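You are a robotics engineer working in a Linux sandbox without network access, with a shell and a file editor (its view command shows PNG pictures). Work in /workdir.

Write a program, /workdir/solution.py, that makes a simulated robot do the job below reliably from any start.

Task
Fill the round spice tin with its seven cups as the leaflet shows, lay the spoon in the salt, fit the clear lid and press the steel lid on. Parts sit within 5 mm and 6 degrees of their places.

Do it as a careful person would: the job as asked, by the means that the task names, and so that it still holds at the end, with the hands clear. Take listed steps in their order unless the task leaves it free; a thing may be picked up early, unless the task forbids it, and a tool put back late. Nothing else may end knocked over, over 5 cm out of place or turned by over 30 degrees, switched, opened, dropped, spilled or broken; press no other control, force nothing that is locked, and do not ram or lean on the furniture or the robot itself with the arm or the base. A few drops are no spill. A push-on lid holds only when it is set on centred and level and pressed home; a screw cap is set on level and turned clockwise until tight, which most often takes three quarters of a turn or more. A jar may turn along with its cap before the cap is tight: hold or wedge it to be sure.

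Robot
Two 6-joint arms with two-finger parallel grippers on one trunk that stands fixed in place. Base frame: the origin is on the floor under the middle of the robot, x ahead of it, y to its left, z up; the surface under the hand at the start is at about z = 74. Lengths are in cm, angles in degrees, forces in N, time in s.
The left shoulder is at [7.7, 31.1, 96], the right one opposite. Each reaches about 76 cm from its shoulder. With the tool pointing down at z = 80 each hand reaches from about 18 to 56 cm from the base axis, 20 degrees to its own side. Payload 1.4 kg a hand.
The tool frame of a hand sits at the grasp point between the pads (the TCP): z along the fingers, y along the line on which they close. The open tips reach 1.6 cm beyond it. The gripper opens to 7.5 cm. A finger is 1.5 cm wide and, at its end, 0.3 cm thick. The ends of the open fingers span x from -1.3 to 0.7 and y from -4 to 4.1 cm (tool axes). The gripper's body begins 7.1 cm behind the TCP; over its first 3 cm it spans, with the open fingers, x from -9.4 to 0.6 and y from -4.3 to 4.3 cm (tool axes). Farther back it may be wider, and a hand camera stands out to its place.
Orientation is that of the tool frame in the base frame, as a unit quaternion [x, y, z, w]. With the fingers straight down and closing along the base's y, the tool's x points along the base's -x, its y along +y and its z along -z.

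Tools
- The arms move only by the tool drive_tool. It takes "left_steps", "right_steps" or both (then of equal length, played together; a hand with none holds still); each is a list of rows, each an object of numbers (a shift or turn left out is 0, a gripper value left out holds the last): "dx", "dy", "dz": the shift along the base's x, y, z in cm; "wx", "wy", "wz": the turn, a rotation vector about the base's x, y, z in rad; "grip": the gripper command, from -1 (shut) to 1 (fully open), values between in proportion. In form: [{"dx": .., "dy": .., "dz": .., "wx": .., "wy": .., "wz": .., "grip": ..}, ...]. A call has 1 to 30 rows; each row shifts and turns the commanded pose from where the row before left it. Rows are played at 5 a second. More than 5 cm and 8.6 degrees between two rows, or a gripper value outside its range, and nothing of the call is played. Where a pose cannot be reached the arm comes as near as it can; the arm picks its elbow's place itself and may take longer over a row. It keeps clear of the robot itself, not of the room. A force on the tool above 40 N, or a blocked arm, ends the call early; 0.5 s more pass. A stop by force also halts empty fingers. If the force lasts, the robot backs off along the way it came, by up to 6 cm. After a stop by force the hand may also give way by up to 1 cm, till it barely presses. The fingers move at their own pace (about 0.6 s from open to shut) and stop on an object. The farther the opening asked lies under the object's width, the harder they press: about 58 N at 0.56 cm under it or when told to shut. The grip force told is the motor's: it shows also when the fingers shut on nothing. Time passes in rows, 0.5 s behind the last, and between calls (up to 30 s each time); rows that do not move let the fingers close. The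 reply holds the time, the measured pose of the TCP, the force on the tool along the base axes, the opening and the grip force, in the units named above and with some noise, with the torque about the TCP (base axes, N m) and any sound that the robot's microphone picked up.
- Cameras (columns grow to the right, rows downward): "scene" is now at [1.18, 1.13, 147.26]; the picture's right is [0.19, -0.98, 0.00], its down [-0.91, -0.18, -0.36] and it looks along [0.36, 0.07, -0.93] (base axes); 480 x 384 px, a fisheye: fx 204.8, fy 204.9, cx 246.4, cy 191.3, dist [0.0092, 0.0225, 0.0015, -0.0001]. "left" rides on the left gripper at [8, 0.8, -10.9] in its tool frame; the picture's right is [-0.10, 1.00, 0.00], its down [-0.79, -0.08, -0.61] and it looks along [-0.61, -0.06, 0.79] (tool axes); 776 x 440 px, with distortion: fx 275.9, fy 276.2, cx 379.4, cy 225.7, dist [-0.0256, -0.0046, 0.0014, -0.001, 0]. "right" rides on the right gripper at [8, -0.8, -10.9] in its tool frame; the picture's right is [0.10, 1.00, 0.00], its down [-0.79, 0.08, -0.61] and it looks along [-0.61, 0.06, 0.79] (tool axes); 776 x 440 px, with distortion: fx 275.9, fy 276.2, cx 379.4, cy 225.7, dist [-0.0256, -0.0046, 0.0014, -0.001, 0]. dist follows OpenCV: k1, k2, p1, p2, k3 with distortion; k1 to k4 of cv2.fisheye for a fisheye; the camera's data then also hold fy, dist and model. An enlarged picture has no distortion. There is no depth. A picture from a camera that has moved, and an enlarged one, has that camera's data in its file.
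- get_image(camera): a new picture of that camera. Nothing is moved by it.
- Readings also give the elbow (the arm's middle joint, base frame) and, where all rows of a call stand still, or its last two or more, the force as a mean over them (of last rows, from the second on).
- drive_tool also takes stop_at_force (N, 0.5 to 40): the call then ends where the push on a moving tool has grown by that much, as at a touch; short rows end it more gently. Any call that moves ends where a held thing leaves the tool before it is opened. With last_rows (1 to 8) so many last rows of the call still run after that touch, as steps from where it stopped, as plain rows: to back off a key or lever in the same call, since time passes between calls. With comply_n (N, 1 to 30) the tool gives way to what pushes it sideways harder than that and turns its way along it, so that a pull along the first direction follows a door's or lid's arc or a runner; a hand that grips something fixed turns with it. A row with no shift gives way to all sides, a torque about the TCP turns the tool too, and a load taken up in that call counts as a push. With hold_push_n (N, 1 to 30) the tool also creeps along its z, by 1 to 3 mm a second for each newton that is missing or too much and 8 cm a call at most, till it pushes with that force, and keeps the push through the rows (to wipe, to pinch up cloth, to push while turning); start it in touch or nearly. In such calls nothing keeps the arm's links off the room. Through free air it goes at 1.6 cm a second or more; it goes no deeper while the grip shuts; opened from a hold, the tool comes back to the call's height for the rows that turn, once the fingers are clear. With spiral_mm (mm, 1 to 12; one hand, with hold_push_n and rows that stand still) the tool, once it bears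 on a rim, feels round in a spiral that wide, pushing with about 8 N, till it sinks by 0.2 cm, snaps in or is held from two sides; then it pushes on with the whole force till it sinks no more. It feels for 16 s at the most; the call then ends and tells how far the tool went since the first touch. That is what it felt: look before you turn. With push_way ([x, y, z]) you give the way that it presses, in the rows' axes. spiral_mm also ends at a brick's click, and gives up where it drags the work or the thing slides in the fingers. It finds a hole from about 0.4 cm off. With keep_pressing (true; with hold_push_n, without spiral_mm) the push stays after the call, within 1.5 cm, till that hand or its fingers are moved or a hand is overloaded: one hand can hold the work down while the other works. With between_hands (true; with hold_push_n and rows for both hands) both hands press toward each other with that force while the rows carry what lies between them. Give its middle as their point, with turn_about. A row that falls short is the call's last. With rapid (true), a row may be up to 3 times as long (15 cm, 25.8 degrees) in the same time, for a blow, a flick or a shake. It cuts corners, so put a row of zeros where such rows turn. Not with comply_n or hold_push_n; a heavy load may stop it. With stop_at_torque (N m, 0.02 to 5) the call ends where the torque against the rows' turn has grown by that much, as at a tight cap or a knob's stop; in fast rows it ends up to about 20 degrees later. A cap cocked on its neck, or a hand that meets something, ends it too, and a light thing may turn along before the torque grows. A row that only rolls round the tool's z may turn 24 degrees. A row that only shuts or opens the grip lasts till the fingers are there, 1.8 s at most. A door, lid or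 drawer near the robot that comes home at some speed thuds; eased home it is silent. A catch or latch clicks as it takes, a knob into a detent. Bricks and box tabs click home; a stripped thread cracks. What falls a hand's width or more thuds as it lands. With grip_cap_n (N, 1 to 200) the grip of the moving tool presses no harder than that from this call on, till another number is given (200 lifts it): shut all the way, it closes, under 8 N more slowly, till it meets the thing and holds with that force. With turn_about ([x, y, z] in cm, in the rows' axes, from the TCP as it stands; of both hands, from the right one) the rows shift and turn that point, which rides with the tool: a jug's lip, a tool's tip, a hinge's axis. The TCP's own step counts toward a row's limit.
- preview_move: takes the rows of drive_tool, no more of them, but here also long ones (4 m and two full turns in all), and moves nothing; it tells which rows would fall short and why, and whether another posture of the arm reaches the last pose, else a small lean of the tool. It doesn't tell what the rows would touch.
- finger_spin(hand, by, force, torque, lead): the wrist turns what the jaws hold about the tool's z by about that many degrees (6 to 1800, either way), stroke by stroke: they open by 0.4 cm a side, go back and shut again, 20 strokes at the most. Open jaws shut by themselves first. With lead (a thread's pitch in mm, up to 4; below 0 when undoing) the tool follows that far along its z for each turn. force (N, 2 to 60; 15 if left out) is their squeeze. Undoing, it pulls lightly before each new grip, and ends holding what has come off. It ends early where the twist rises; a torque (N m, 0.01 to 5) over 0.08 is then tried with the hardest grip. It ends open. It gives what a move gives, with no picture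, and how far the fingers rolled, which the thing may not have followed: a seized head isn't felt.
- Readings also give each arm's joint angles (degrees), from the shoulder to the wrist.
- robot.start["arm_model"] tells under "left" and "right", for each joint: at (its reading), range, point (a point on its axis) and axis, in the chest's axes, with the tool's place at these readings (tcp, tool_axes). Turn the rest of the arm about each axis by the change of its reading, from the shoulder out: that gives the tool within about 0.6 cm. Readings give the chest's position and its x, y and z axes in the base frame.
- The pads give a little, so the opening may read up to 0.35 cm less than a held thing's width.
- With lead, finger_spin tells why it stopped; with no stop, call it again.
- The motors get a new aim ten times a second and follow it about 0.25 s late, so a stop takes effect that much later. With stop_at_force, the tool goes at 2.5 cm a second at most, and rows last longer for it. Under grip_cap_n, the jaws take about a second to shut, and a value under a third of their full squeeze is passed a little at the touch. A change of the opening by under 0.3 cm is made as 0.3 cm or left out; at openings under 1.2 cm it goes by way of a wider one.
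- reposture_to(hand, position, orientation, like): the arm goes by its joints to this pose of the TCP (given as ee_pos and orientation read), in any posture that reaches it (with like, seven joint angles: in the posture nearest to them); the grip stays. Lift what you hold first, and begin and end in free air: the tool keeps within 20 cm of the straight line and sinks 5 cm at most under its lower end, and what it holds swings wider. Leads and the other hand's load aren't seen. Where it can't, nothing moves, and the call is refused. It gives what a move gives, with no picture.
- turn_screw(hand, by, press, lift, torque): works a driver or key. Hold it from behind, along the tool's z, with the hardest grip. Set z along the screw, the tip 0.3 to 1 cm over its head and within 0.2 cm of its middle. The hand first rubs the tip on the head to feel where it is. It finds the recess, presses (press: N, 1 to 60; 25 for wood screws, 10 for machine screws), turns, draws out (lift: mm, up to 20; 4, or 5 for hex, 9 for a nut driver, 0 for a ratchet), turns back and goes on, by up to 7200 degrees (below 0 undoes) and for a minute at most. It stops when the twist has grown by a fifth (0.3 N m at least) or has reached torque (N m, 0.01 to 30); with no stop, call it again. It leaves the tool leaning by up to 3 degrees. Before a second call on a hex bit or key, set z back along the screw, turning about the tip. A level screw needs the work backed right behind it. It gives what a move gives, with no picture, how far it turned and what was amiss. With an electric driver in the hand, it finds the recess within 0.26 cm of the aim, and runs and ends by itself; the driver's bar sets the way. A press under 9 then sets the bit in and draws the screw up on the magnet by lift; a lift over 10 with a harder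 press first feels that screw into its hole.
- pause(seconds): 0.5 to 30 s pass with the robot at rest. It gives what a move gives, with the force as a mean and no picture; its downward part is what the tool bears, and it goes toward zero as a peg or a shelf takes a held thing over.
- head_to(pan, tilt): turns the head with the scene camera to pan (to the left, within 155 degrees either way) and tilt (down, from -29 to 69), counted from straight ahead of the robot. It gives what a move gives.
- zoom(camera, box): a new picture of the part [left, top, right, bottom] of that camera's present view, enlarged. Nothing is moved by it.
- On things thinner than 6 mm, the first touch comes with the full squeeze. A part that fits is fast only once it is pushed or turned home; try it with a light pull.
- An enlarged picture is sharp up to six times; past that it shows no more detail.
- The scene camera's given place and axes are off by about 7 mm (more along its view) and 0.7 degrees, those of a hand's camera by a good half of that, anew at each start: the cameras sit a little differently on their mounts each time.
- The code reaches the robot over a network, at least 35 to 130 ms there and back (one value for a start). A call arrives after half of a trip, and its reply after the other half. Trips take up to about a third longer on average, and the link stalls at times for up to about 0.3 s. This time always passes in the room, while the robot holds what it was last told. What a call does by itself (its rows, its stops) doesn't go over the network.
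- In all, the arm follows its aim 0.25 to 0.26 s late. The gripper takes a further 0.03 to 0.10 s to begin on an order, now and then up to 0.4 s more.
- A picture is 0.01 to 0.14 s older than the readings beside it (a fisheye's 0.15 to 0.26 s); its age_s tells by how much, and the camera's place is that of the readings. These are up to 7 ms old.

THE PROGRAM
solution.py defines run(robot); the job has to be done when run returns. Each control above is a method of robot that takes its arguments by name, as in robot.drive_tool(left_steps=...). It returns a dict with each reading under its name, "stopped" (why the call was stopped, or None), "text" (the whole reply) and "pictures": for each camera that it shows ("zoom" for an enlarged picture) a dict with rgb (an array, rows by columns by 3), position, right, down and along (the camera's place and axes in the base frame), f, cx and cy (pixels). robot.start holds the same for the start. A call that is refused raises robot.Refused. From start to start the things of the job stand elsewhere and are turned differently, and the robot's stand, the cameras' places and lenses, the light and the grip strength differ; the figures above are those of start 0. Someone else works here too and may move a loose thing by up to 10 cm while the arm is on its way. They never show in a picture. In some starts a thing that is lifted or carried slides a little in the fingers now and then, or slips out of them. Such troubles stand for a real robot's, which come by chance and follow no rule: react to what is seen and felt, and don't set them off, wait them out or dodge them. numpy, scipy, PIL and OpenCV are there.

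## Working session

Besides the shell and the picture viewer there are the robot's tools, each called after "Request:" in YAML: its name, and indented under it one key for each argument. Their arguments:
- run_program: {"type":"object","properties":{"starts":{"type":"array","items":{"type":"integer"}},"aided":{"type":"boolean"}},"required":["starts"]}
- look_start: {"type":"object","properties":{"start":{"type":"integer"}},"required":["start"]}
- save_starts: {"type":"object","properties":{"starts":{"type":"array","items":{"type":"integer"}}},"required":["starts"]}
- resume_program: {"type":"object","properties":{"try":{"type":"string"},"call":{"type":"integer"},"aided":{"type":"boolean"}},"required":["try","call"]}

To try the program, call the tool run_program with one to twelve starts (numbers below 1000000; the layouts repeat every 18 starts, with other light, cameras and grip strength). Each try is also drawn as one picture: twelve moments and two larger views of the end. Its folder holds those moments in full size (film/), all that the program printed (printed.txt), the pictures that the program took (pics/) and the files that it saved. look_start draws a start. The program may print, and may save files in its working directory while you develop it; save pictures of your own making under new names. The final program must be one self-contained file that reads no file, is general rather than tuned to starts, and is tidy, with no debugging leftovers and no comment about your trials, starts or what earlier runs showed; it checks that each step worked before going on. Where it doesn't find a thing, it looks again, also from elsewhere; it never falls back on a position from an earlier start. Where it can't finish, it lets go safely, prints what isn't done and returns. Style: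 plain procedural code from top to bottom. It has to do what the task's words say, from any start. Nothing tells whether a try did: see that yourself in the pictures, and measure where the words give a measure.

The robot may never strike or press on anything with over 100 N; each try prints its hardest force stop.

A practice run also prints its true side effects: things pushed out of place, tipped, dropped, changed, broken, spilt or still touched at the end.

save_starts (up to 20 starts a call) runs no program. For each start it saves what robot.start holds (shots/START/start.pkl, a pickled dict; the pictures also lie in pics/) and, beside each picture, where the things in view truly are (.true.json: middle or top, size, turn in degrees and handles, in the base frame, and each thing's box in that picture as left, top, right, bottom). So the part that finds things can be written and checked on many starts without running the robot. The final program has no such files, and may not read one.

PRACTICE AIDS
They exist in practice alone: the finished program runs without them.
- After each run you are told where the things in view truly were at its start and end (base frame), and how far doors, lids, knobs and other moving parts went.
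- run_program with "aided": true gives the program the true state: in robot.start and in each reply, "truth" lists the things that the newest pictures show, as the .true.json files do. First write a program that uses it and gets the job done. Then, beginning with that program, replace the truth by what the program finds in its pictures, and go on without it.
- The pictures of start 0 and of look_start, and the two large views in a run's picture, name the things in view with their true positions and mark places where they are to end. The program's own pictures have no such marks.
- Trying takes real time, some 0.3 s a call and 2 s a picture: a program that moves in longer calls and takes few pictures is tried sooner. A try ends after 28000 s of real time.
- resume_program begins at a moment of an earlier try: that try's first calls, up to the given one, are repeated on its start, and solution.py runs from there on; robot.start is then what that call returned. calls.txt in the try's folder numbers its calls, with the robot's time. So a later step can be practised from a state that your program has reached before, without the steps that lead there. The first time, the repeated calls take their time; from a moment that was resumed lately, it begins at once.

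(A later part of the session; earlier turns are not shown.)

View /tmp/a.png

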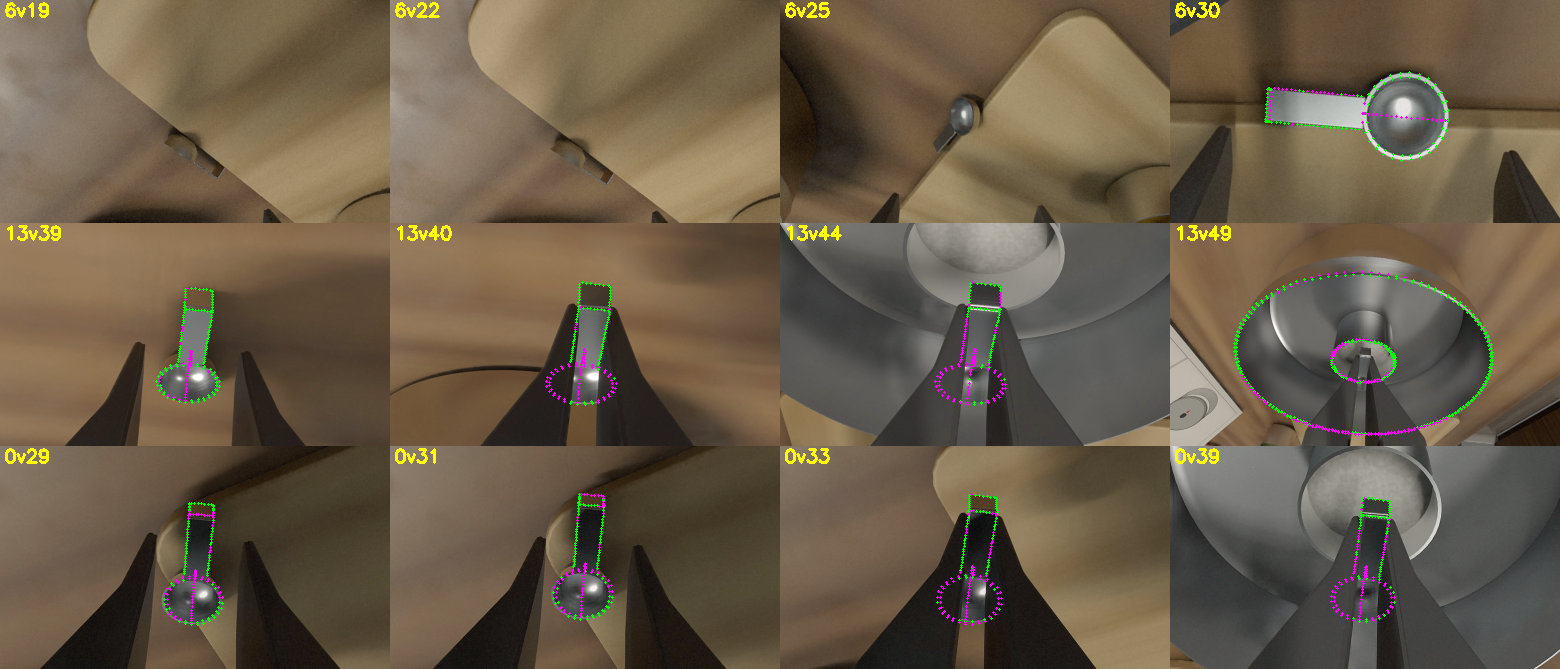

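```bash
cd /workdir && ls && wc -l src/* && cat build.py && cat src/10_base.py src/20_vision.py
```

```text
build.py
data.py
f1.py
lg.sh
lib.py
lib0.py
log.txt
mont.py
old
pics
runs
shots
show.py
solution.py
src
start0
t1.py
t10.py
t11.py
t12.py
t13.py
t14.py
t15.py
t16.py
t17.py
t18.py
t19.py
t2.py
t20.py
t3.py
t4.py
t5.py
t6.py
t7.py
t8.py
t9.py
tab.py
vis.py
x1.py
x2.py
x3.py
x4.py
x5.py
x6.py
   24 src/05_dbg.txt
  172 src/10_base.py
  195 src/20_vision.py
   61 src/22_things.py
  138 src/24_motion.py
  216 src/25_survey.py
  101 src/30_hand.py
  118 src/40_plan.py
  137 src/50_handle.py
   61 src/60_cups.py
   92 src/70_spoon.py
   73 src/80_lids.py
   26 src/90_run.py
 1414 total
import sys,glob,re
final='--final' in sys.argv
extra=[a for a in sys.argv[1:] if a.endswith('.py')]
s=''.join(open(f).read() for f in sorted(glob.glob('src/*.py')))
if final:
    s='\n'.join(l for l in s.split('\n') if '#DBG' not in l)
else:
    s+=''.join('\n\n'+open(f).read() for f in extra)
    s=s.replace('def run(robot):','def real_run(robot):')+'\n\n'+open('src/05_dbg.txt').read()
open('lib.py' if '--lib' in sys.argv else 'solution.py','w').write(s)
"""Fill the round spice tin as its leaflet shows, lay the spoon in the salt and put both lids on.

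The head camera finds the things. Every grip and every setting down is then steered by the hand's
own camera, which measures the round rims against the fingertips. Lengths are in cm.
"""
import cv2
import numpy as np
from scipy.optimize import linear_sum_assignment
from scipy.spatial.transform import Rotation

UP, ZERO = np.array([0.0, 0.0, 1.0]), np.zeros(3)
HANDS = ("left", "right")
TABLE_Z = 74.0
SURVEY_X, SURVEY_Y = (12, 84), (-88, 56)

# The parts.
CUP_R, CUP_H, CUP_WALL = 2.7, 4.0, 0.14
TIN_R, TIN_H, TIN_WALL, TIN_FLOOR = 8.86, 6.8, 0.11, 0.3
BOARD_HALF, BOARD_H = 14.0, 0.8
LIDS = {"clear lid": {"top": 0.4, "knob": 1.7, "home": -2.1}, "steel lid": {"top": 1.2, "knob": 1.9, "home": 0.1}}
SPICE_TONES = {"salt": (4.9, -0.02, -0.04), "fennel": (4.11, -0.48, -0.5), "chilli": (3.66, -1.23, 0.52),
               "turmeric": (4.11, -1.69, -0.66), "cumin": (3.68, -0.57, -0.05),
               "coriander": (4.34, -0.5, -0.16), "mustard": (3.34, -0.05, 0.01)}
WOOD = -0.22
SALT_DEPTH = 1.4
KNOB_WIDTH = 2.0
BOWL_R, HANDLE_END, HANDLE_HALF, SPOON_H = 1.05, 3.35, 0.4, 0.9

# The leaflet: the salt first, in the middle; then the ring, by bearing from straight ahead.
RING_R = 5.73
RING = {"fennel": 120, "chilli": 60, "turmeric": 0, "cumin": 300, "coriander": 240, "mustard": 180}
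CUPS = ("salt",) + tuple(RING)
SPOON_BEARING = -90

# A finger, in tool axes: its straight edge, its end, and how it widens and thickens from there.
EDGE_X, END_Z, END_WIDTH, END_THICK, WIDENS, THICKENS = 0.7, 1.6, 1.07, 0.3, 0.89, 0.17
OPEN = 7.5

# Moving and looking.
HIGH = 89.0
SLACK = np.array([0.17, 0.35, 0.1, 0.12, 0.17, 0.2])
STILL = {"dx": 0.0}
HEAD_POSES = ((-3, 56), (12, 50), (-18, 62))


# ---------------------------------------------------------------- geometry

def unit(v):
    v = np.asarray(v, float)
    return v / np.maximum(np.linalg.norm(v, axis=-1, keepdims=True), 1e-12)


def dot(a, b):
    return (a * b).sum(-1)


def size(v):
    return float(np.linalg.norm(v))


def turn(vector):
    return Rotation.from_rotvec(vector).as_matrix()


def turn_vector(rot):
    return Rotation.from_matrix(rot).as_rotvec()


def angle(a, b):
    return float(np.degrees(np.arccos(np.clip(unit(a) @ unit(b), -1, 1))))


def swing(a, b):
    """The least turn that takes direction a to direction b."""
    return turn(unit(np.cross(a, b)) * np.radians(angle(a, b)))


def heading(degrees):
    a = np.radians(degrees)
    return np.stack([np.cos(a), np.sin(a), 0 * a], -1)


def spin(degrees):
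    return turn(np.radians(degrees) * UP)


def bearing(v):
    return float(np.degrees(np.arctan2(v[1], v[0])))


def wrap(degrees):
    return (degrees + 180) % 360 - 180


def level(v):
    return np.asarray(v) * [1, 1, 0]


def basis(normal):
    u = unit(np.cross([0.0, 1.0, 0.0], normal))
    return u, np.cross(normal, u)


def circle(centre, normal, radius, count):
    a = np.arange(count)[:, None] * 2 * np.pi / count
    u, v = basis(normal)
    return centre[..., None, :] + radius * (np.cos(a) * u[..., None, :] + np.sin(a) * v[..., None, :])


def tool_turn(yaw, pitch):
    """The tool pointing down with its camera behind, then pitched ahead and turned to this heading."""
    ahead, c, s = heading(yaw), np.cos(np.radians(pitch)), np.sin(np.radians(pitch))
    return np.stack([-c * ahead - s * UP, np.cross(UP, ahead), s * ahead - c * UP], -1)


def climb(score, limits):
    """The best point within +-limits, by a random search that narrows."""
    rng = np.random.default_rng(0)
    x = rng.uniform(-1, 1, (12000, len(limits))) * limits
    x = x[np.argsort(-score(x))[:24]]
    for spread in np.geomspace(0.15, 0.007, 14):
        y = x[:, None] + rng.normal(size=(len(x), 30, len(limits))) * limits * spread
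        y[:, 0] = x
        s = score(y.reshape(-1, len(limits))).reshape(len(x), -1)
        x = y[np.arange(len(x)), s.argmax(1)]
    return x[s.max(1).argmax()]


# ---------------------------------------------------------------- the arms

def read_arm(model, chest):
    used = [0, 1, 3, 4, 5, 6]
    arm = {key: np.array(model[key], float)[used] for key in ("at", "range", "point", "axis")}
    arm.update(point=arm["point"] + chest, axis=unit(arm["axis"]), home=np.array(model["tcp"]) + chest,
               home_rot=Rotation.from_matrix(np.array(model["tool_axes"]).T).as_matrix())
    tcp, rot, points = forward(arm, [0, 0, 90, 0, 90, 0])
    wrist = np.array([points[4][0], points[4][1], points[5][2]])
    fore = points[3] - points[2]
    arm.update(shoulder=np.array([*points[0][:2], points[1][2]]), stand_off=points[1][0] - points[0][0],
               upper=size(points[2] - points[1]), fore=size(fore), crank=np.arctan2(fore[2], fore[0]),
               link=wrist[0] - points[3][0], wrist=rot.T @ (wrist - tcp), sense=np.sign(arm["axis"][0][2]))
    return arm


def forward(arm, angles):
    rot, shift, points = np.eye(3), np.zeros(3), []
    for point, axis, at, q in zip(arm["point"], arm["axis"], arm["at"], angles):
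        points.append(rot @ point + shift)
        step = turn(rot @ axis * np.radians(q - at))
        rot, shift = step @ rot, step @ (shift - points[-1]) + points[-1]
    return rot @ arm["home"] + shift, rot @ arm["home_rot"], points


def inverse(arm, pos, rot):
    """Joint angles for poses, and the room left to the nearest limit (below 0: out of reach)."""
    wrist = pos + rot @ arm["wrist"] - arm["shoulder"]
    out, z = unit(level(wrist)), rot[..., 2]
    dip = np.arctan2(-z[..., 2], dot(z, out))
    x = dot(wrist, out) - arm["stand_off"] - arm["link"] * np.cos(dip)
    h = wrist[..., 2] + arm["link"] * np.sin(dip)
    a, b, span = arm["upper"], arm["fore"], np.hypot(x, h)
    bend = np.arccos(np.clip((span ** 2 - a * a - b * b) / (2 * a * b), -1, 1))
    lean = np.arctan2(x, h) - np.arctan2(b * np.sin(bend), a + b * np.cos(bend))
    elbow = bend + arm["crank"]
    under = -np.sin(dip)[..., None] * out - np.cos(dip)[..., None] * UP
    q = np.stack([arm["sense"] * np.arctan2(out[..., 1], out[..., 0]), lean, elbow,
                  dip - lean - elbow + np.pi / 2,
                  np.pi / 2 - arm["sense"] * np.arcsin(np.clip(dot(z, np.cross(UP, out)), -1, 1)),
                  arm["sense"] * np.arctan2(-dot(rot[..., 1], under), dot(rot[..., 0], under))], -1)
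    q = np.degrees(q)
    room = np.minimum(q - arm["range"][:, 0], arm["range"][:, 1] - q).min(-1)
    return q, np.minimum(room, 6 * (a + b - span))


# ---------------------------------------------------------------- pictures

def camera_axes(picture):
    return Rotation.from_matrix([picture[key] for key in ("right", "down", "along")]).as_matrix()


def tones(rgb):
    """Brightness and two colour differences, on a log scale so that the light matters little."""
    mix = np.float32([[0.33, -1, 0.6], [0.34, 0, -1.2], [0.33, 1, 0.6]])
    return np.log(rgb.astype(np.float32) + 14) @ mix


def new_view(picture, eye, axes):
    return {"rgb": picture["rgb"], "tones": cv2.GaussianBlur(tones(picture["rgb"]), (0, 0), 0.7),
            "edges": None, "eye": eye, "axes": axes, "f": picture["f"], "middle": np.array([picture["cx"], picture["cy"]])}


def project(view, points):
    p = (points - view["eye"]) @ view["axes"].T
    return view["middle"] + view["f"] * p[..., :2] / np.maximum(p[..., 2:], 1e-3)


def in_view(view, px, margin=0):
    return ((px >= margin) & (px <= np.array(view["rgb"].shape[1::-1]) - 1 - margin)).all(-1)


def sample(image, px):
    px = np.clip(px, -1e4, 1e4).astype(np.float32)
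    return cv2.remap(image, px[..., 0], px[..., 1], cv2.INTER_LINEAR, borderMode=cv2.BORDER_REPLICATE)


def zoom_on(w, camera, eye, axes, points):
    """An enlarged picture that holds these points, for a camera at this pose."""
    lens = w["lens"][camera]
    p = (points - eye) @ axes.T
    off = np.maximum(np.linalg.norm(p[:, :2], axis=1), 1e-6)
    theta = np.arctan2(off, p[:, 2])
    spread = theta * (1 + 0.02 * theta ** 2) if camera == "scene" else np.tan(np.minimum(theta, 1.3))
    px = [lens["cx"], lens["cy"]] + lens["f"] * p[:, :2] * (spread / off)[:, None]
    whole = np.array(lens["rgb"].shape[1::-1], float)
    px = np.clip(px, 0, whole)
    half = np.clip((px.max(0) - px.min(0)) / 2, 24, whole / 2)
    half = np.clip(half, half.max() / 1.75, whole / 2)
    middle = np.clip((px.max(0) + px.min(0)) / 2, half, whole - half)
    box = [int(v) for v in np.r_[np.ceil(middle - half), np.floor(middle + half)]]
    return w["robot"].zoom(camera=camera, box=box)["pictures"]["zoom"]


def cropped(view, points):
    px = np.clip(project(view, points), 0, view["rgb"].shape[1::-1])
    left, top = np.minimum(px.min(0), np.array(view["rgb"].shape[1::-1]) - 16).astype(int)
    right, bottom = np.maximum(px.max(0), [left + 16, top + 16]).astype(int)
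    view.setdefault("marks", [])  #DBG
    part = dict(view, middle=view["middle"] - [left, top], edges=None)
    part.update({key: view[key][top:bottom, left:right] for key in ("rgb", "tones")})
    return part


def tone_at(view, points):
    return np.median(sample(view["tones"], project(view, points)[None])[0], 0)


def edge_maps(view):
    """At half size and for 8 directions across: how clearly a sharp edge passes each pixel."""
    if view["edges"] is None:
        sharp = view["tones"] - cv2.GaussianBlur(view["tones"], (0, 0), 2.5)
        gx, gy = cv2.Sobel(sharp, -1, 1, 0) / 4, cv2.Sobel(sharp, -1, 0, 1) / 4
        xx, xy, yy = (cv2.pyrDown((a * b) @ np.ones(3, np.float32)) for a, b in ((gx, gx), (gx, gy), (gy, gy)))
        grain = 0.02 + 2 * cv2.blur(np.sqrt(np.maximum((xx + yy) / 2 - np.hypot((xx - yy) / 2, xy), 0)), (7, 7))
        edges, (v, u) = [], np.mgrid[-3:4, -3:4]
        for c, s, _ in heading(np.arange(8) * 22.5):
            line = np.exp(-(c * u + s * v) ** 2 - (c * v - s * u) ** 2 / 12)
            across = float(2 * (c * c - s * s)) * (xx - yy) + float(8 * c * s) * xy - xx - yy
            edges.append(np.sqrt(np.maximum(cv2.filter2D(across, -1, line / line.sum()), 0)))
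        edges = np.array(edges)
        view["edges"] = np.float32(edges / (edges + grain))
    return view["edges"]


def way_of(across):
    return np.round(np.arctan2(across[:, 1], across[:, 0]) * 8 / np.pi).astype(int) % 8


def widened(maps, pixels):
    box = (int(pixels) | 1,) * 2
    return np.array([cv2.blur(cv2.dilate(m, np.ones(box, np.uint8)), box) for m in maps])


def edge_profiles(view, px, across, offsets):
    """How clearly an edge passes at these offsets from each point."""
    spots, along = px[:, None] + offsets[:, None] * across[:, None], across[:, None, ::-1] * [1, -1]
    tone = sum(sample(view["tones"], spots + k * along) for k in range(-3, 4, 2)) / 4
    step = np.roll(tone, -3, 1) - np.roll(tone, 3, 1)
    step[:, :3] = step[:, -3:] = 0
    step = np.maximum(np.linalg.norm(step, axis=-1) - np.linalg.norm(np.median(step, 1, keepdims=True), axis=-1), 0)
    peak = cv2.dilate(step, np.ones((1, 11), np.uint8)) + 1e-6
    return (step / peak) ** 3 * peak ** 2 / (peak ** 2 + 0.05 ** 2) * in_view(view, spots, 3)


# ---------------------------------------------------------------- fitting outlines to pictures
# An outline is an array of points by 3 by 3: each point, the line's direction there, and half the
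# width of the line, if it is a band with two edges such as the top of a thin wall.

def ring(centre, normal, radius, band=0.0, count=72):
    out = circle(np.zeros(3), normal, 1, count)
    return np.stack([centre + radius * out, np.cross(normal, out), band / 2 * out], 1)


def line(a, b, count):
    return np.array([[a + (b - a) * (k + 0.5) / count, unit(b - a), np.zeros(3)] for k in range(count)])


def moved(outline, rot, shift):
    result = outline @ rot.T
    result[:, 0] += shift
    return result


def edges_of(view, outline):
    """The outline's edges that are in view: (their points, offsets in pixels, directions across)."""
    outline = outline[in_view(view, project(view, outline[:, 0]), 4)]
    points = outline[:, 0]
    px = project(view, points)
    across = unit(project(view, points + 0.01 * outline[:, 1]) - px)[:, ::-1] * [1, -1]
    half = np.abs(dot(project(view, points + outline[:, 2]) - px, across))
    band = outline[:, 2].any(1)
    half = (np.maximum(half, 1.1) * band)[:, None] * across
    return np.r_[points, points[band]], np.r_[half, -half[band]], np.r_[across, across[band]]


def fit_outline(view, outline, limits):
    """The turn and the shift that lay an outline on the picture's edges, and the share of it that the
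    picture then bears out. limits: 3 in cm and 3 in degrees, along and about the outline's axes."""
    rng, limits = np.random.default_rng(0), np.r_[limits[:3], np.radians(limits[3:])] + 1e-6
    points, beside, across = edges_of(view, outline)
    if len(points) < 16:
        return np.eye(3), np.zeros(3), 0.0

    def pixels(x, points):
        x = x * limits
        return project(view, x[:, None, :3] + points @ turn(x[:, 3:]).transpose(0, 2, 1))

    def slopes(x):
        return dot(pixels(x + 1e-3 * np.eye(6), points) - pixels(x[None], points), across) / 1e-3

    def improve(x, score, spread, rounds):
        """Random steps, each of which moves the outline by about so many pixels."""
        for _ in range(rounds):
            y = x[:, None] + rng.normal(size=(len(x), 32, 6)) / np.hypot(gains / spread, 4) @ modes
            y[:, 0] = x
            s = (score(y.reshape(-1, 6)).reshape(len(x), -1) - 0.01 * dot(y, y) - (np.abs(y) > 1.3).any(-1))
            x = y[np.arange(len(x)), s.argmax(1)]
        return x[np.argsort(-s.max(1))], s.max()

    def rough(x):
        px = np.clip((pixels(x, points[few]) + beside[few]) / 2 + 0.5, 0, np.array(maps.shape[:0:-1]) - 1).astype(int)
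        return maps[way, px[..., 1], px[..., 0]].mean(1)

    _, gains, modes = np.linalg.svd(slopes(np.zeros(6)).T / np.sqrt(len(points)), full_matrices=False)
    few = np.unique(np.linspace(0, len(points) - 1, 91).astype(int))
    way, slack = way_of(across[few]), 2.0
    while np.prod(np.maximum(gains / slack, 1)) > 400:
        slack *= 1.6
    x, maps = rng.uniform(-1, 1, (6000, 6)), widened(edge_maps(view), slack)
    x[0] = 0
    x = x[np.argsort(0.01 * dot(x, x) - rough(x))[:64]]
    while slack > 1.9:
        maps = widened(edge_maps(view), slack)
        x = improve(x, rough, slack / 3, 3)[0][:max(len(x) * 2 // 3, 12)]
        slack /= 1.6

    def polish(x0, spreads):
        points, beside, across = edges
        profiles = edge_profiles(view, pixels(x0[None], points)[0] + beside, across, np.arange(-40, 41) / 4)
        slope, x = slopes(x0), np.tile(x0, (6, 1))
        for spread in spreads:
            smooth = cv2.GaussianBlur(profiles, (21, 1), 0.5 + 2 * spread)
            x, best = improve(x, lambda y: smooth[np.arange(len(points)), np.clip(
                40.5 + 4 * (y - x0) @ slope, 0, 80).astype(int)].mean(1), spread, 3)
        return best, x[0], profiles[np.arange(len(points)), np.clip(40.5 + 4 * (x[0] - x0) @ slope, 0, 80).astype(int)]

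    def renew(x):
        rot, shift = turn(x[3:] * limits[3:]), x[:3] * limits[:3]
        points, beside, across = edges_of(view, moved(outline, rot, shift))
        return (points - shift) @ rot, beside, across

    edges = points, beside, across = renew(x[0])
    if len(points) < 16:
        return np.eye(3), np.zeros(3), 0.0
    x = max((polish(start, (1.5, 0.8, 0.4)) for start in x[:6]), key=lambda result: result[0])[1]
    _, x, clear = polish(x, (0.5, 0.25, 0.12, 0.06))
    view.setdefault("marks", []).append((pixels(x[None], points)[0] + beside - view["middle"], clear > 0.25))  #DBG
    return turn(x[3:] * limits[3:]), x[:3] * limits[:3], float(np.minimum(2 * clear, 1).mean())
```

```bash
cd /workdir && cat src/22_things.py src/24_motion.py
```

```text
# ---------------------------------------------------------------- things
# A thing is a dict with its "outline", its "centre" (the middle of its top) and its turn "rot".

def polygon(corners, spacing):
    corners = np.array(corners, float)
    return np.concatenate([line(a, b, int(size(b - a) / spacing) + 1) for a, b in zip(corners, corners[1:])])


def kind(outline, least, slides=None, turns=(1, 1, 0), faces=ZERO):
    """least: the share of the outline that a picture must bear out. slides: how far the thing may
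    move in the fingers, along and about its axes. turns: how well a turn about each axis shows.
    faces: the side from which each point of the outline shows."""
    return {"outline": outline, "least": least, "slides": slides, "turns": np.array(turns), "faces": faces}


SPOON_TOP = np.r_[ring(ZERO, UP, BOWL_R - 0.05, 0.1, 28),
                  polygon([[x, y * HANDLE_HALF, 0] for x, y in ((BOWL_R, -1), (HANDLE_END, -1), (HANDLE_END, 1),
                                                               (BOWL_R, 1))], 0.1)]
SPOON_FOOT = polygon([[HANDLE_END, y * HANDLE_HALF, z * SPOON_H] for y, z in ((-1, 0), (-1, -1), (1, -1), (1, 0))], 0.12)
BOWL_SIDE = polygon([[x, 0, z] for x, z in ((-BOWL_R, 0), (-0.93, -0.62), (-0.6, -SPOON_H), (0.6, -SPOON_H),
                                            (0.93, -0.62), (BOWL_R, 0))], 0.15)
DISC, BEVEL, SKIRT = ring(ZERO, UP, 8.74, 0, 130), ring(-0.33 * UP, UP, 9.06, 0, 130), ring(-1.33 * UP, UP, 9.06, 0, 70)
KINDS = {
    "cup": kind(ring(ZERO, UP, CUP_R - CUP_WALL / 2, CUP_WALL, 60), 0.4, (0.8, 0.2, 0.8, 4, 14, 0)),
    "tin": kind(ring(ZERO, UP, TIN_R - TIN_WALL / 2, TIN_WALL, 150), 0.33),
    "clear lid": kind(ring(ZERO, UP, 8.22, 0.46, 120), 0.35, (0.8, 0.4, 0.8, 5, 10, 0)),
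    "steel lid": kind(np.r_[DISC, BEVEL, SKIRT], 0.35, (0.8, 0.4, 0.8, 5, 10, 0), faces=np.r_[
        0 * DISC[:, 0], unit(level(BEVEL[:, 0])) + 0.6 * UP, unit(level(SKIRT[:, 0])) - 0.2 * UP]),
    "board": kind(polygon(BOARD_HALF * np.sqrt(2) * heading(np.arange(45, 406, 90)), 1.4), 0.3),
    "spoon": kind(np.r_[SPOON_TOP, SPOON_FOOT, BOWL_SIDE], 0.42, (0.6, 0.3, 0.5, 12, 12, 4), (0.2, 0.2, 1))}


def new_thing(name, centre, rot=np.eye(3)):
    return dict(KINDS[name], centre=np.array(centre, float), rot=rot)


def outline_of(thing):
    return moved(thing["outline"], thing["rot"], thing["centre"])


def tilt_of(thing):
    return angle(thing["rot"][:, 2], UP)


def around(thing, limits):
    """Points that a picture must hold to show a thing anywhere within these limits."""
    points = thing["outline"][::3, 0]
    reach = np.add(limits[:3], 0.4 + np.abs(points).max() * np.radians(limits[5]))
    corners = reach * [[x, y, z] for x in (-1, 1) for y in (-1, 1) for z in (-0.7, 0.7)]
    return thing["centre"] + (points[:, None] + corners).reshape(-1, 3) @ thing["rot"].T


def fit_thing(view, thing, limits):
    """The thing as the picture shows it, within limits along and about its own axes."""
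    view = cropped(view, around(thing, limits))
    view.update(eye=(view["eye"] - thing["centre"]) @ thing["rot"], axes=view["axes"] @ thing["rot"])
    shows = dot(thing["faces"], view["eye"] - thing["outline"][:, 0]) >= 0
    rot, shift, cover = fit_outline(view, thing["outline"][shows], limits)
    return dict(thing, centre=thing["centre"] + thing["rot"] @ shift, rot=thing["rot"] @ rot, cover=cover)


# ---------------------------------------------------------------- moving

def note(w, reply):
    """Keep what a reply tells of both hands."""
    for hand in HANDS:
        w[hand].update(pos=np.array(reply[hand + "_ee_pos"]), gap=reply[hand + "_finger_gap"],
                       rot=Rotation.from_quat(reply[hand + "_orientation"]).as_matrix())
    w["reply"] = reply  #DBG
    return reply


def play_rows(w, arm, rows, **options):
    reply = note(w, w["robot"].drive_tool(**{arm["hand"] + "_steps": rows}, **options))
    if reply["stopped"]: dbg("STOPPED", reply["stopped"], reply[arm["hand"] + "_ft_force"])  #DBG
    return not reply["stopped"]


def pose_of(arm):
    """Where the tool truly is: its reading, set right by what a camera last saw."""
    return arm["pos"] + arm["offset"], arm["tilt"] @ arm["rot"]


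def as_read(arm, pos, rot):
    return pos - arm["offset"], arm["tilt"].T @ rot


def forget_sightings(arm):
    """Go back to the usual error of the arm's readings, as before a move to another place."""
    arm.update(offset=np.median(arm["offsets"], 0), tilt=np.eye(3))


def drive(w, arm, path, step=2.5):
    """Lead the tool through poses as they would be read. Each joint is sent on by the slack that
    it must take up first. Tells whether the tool got through."""
    rows, pos, rot = [], arm["pos"], arm["rot"]
    joints, slack = inverse(arm, pos, rot)[0], arm["slack"]
    for next_pos, next_rot in path:
        last, joints = joints, inverse(arm, next_pos, next_rot)[0]
        slack = np.clip(slack + 4 * (joints - last), -SLACK, SLACK)
        plain, sent = forward(arm, joints), forward(arm, joints + slack - arm["slack"])
        next_pos, next_rot = next_pos + sent[0] - plain[0], sent[1] @ plain[1].T @ next_rot
        move = np.r_[next_pos - pos, turn_vector(next_rot @ rot.T)]
        count = int(max(size(move[:3]) / step, size(move[3:]) / 0.12)) + 1
        rows += [dict(zip(("dx", "dy", "dz", "wx", "wy", "wz"), (move / count).tolist()))] * count
        pos, rot = next_pos, next_rot
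    rows.append(STILL)
    done = all(play_rows(w, arm, rows[i:i + 30]) for i in range(0, len(rows), 30))
    arm["slack"] = np.clip(slack + joints - inverse(arm, arm["pos"], arm["rot"])[0], -SLACK, SLACK)
    arm["parked"] = False
    return done


def off_by(arm, pos, rot):
    """How far the tool is from a pose; height counts for less, and a degree for 0.08 cm."""
    now_pos, now_rot = pose_of(arm)
    return max(size((pos - now_pos) * [1, 1, 0.4]), 0.08 * np.degrees(size(turn_vector(rot @ now_rot.T))))


def go(w, arm, pos, rot, within):
    """Go to a pose in free air, and make up for what the soft joints leave short."""
    for _ in range(5):
        if off_by(arm, pos, rot) < within:
            break
        if not drive(w, arm, [as_read(arm, pos, rot)]):
            return False
    dbg("go", _, pos - pose_of(arm)[0], "%.2f" % off_by(arm, pos, rot))  #DBG
    return True


def creep(w, arm, pos, rot, step=0.7):
    """Go straight to a pose in short steps, each set right by the readings. Ends where it is held up."""
    start = pose_of(arm)[0]
    count, way, short = int(size(pos - start) / step) + 1, unit(pos - start), 0.0
    for k in range(1, count + 1):
        aim, was_short = start + (pos - start) * k / count, short
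        if not drive(w, arm, [as_read(arm, aim, rot)], step=1.0):
            return False
        short = (aim - pose_of(arm)[0]) @ way
        dbg("  creep", aim - pose_of(arm)[0], np.array(w["reply"][arm["hand"] + "_ft_force"]))  #DBG
        if short > 0.45 and was_short > 0.25 and way[2] < 0:
            dbg("HELD UP", size(pos - pose_of(arm)[0]))  #DBG
            return False
    return True


def rise(w, arm, by, step=0.7):
    pos, rot = pose_of(arm)
    return creep(w, arm, pos + by * UP, rot, step)


def push_down(w, arm, force, rows, **options):
    """Let the tool sink till it pushes with this force."""
    return play_rows(w, arm, [STILL] * rows, hold_push_n=force, push_way=[0, 0, -1], **options)


def within_reach(arm, pos, rot):
    """The position, drawn toward the shoulder as far as the arm needs to reach it with ease."""
    options = pos - np.arange(0, 12, 0.25)[:, None] * unit(level(pos - arm["shoulder"]))
    return options[np.argmax(inverse(arm, options, rot)[1] > 4)]


def yaw_of(rot):
    return bearing(rot[:, 1]) - 90


def travel(w, arm, pos, rot):
    """Rise clear of everything, swing round the shoulder and come down to a pose."""
    pos, rot = as_read(arm, pos, rot)
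    ends, leans = [], []
    for p, r in ((arm["pos"], arm["rot"]), (pos, rot)):
        out = level(p - arm["shoulder"])
        ends.append([bearing(out), size(out), max(p[2], HIGH), wrap(yaw_of(r) - bearing(out))])
        leans.append(spin(-yaw_of(r)) @ r)
    first, change, lean = np.array(ends[0]), np.diff(ends, axis=0)[0], turn_vector(leans[1] @ leans[0].T)
    count = int(max(abs(change[0]) / 3, abs(change[1]) / 2.3, abs(change[0] + change[3]) / 6.5, size(lean) / 0.1)) + 1
    path = []
    for part in np.linspace(0, 1, count + 1):
        way, out, z, yaw = first + part * change
        r = spin(way + yaw) @ turn(part * lean) @ leans[0]
        path.append((within_reach(arm, level(arm["shoulder"]) + out * heading(way) + z * UP, r), r))
    return drive(w, arm, path + [(within_reach(arm, pos, rot), rot)], step=3.0)


def set_gap(w, arm, gap, force=20):
    play_rows(w, arm, [{"grip": float(np.clip(2 * gap / OPEN - 1, -1, 1))}] + [STILL] * 4, grip_cap_n=force)
    dbg("gap", gap, arm["gap"], w["reply"][arm["hand"] + "_gripper_force"], w["reply"][arm["hand"] + "_ft_force"])  #DBG


def park(w, arm):
    """Take an empty hand out of the head camera's view."""
    if not arm["parked"] and not arm["loaded"]:
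        side = np.sign(arm["shoulder"][1])
        forget_sightings(arm)
        travel(w, arm, np.array([14, 52 * side, 97]), tool_turn(70 * side, 0))
        set_gap(w, arm, OPEN)
        arm["parked"] = True
```

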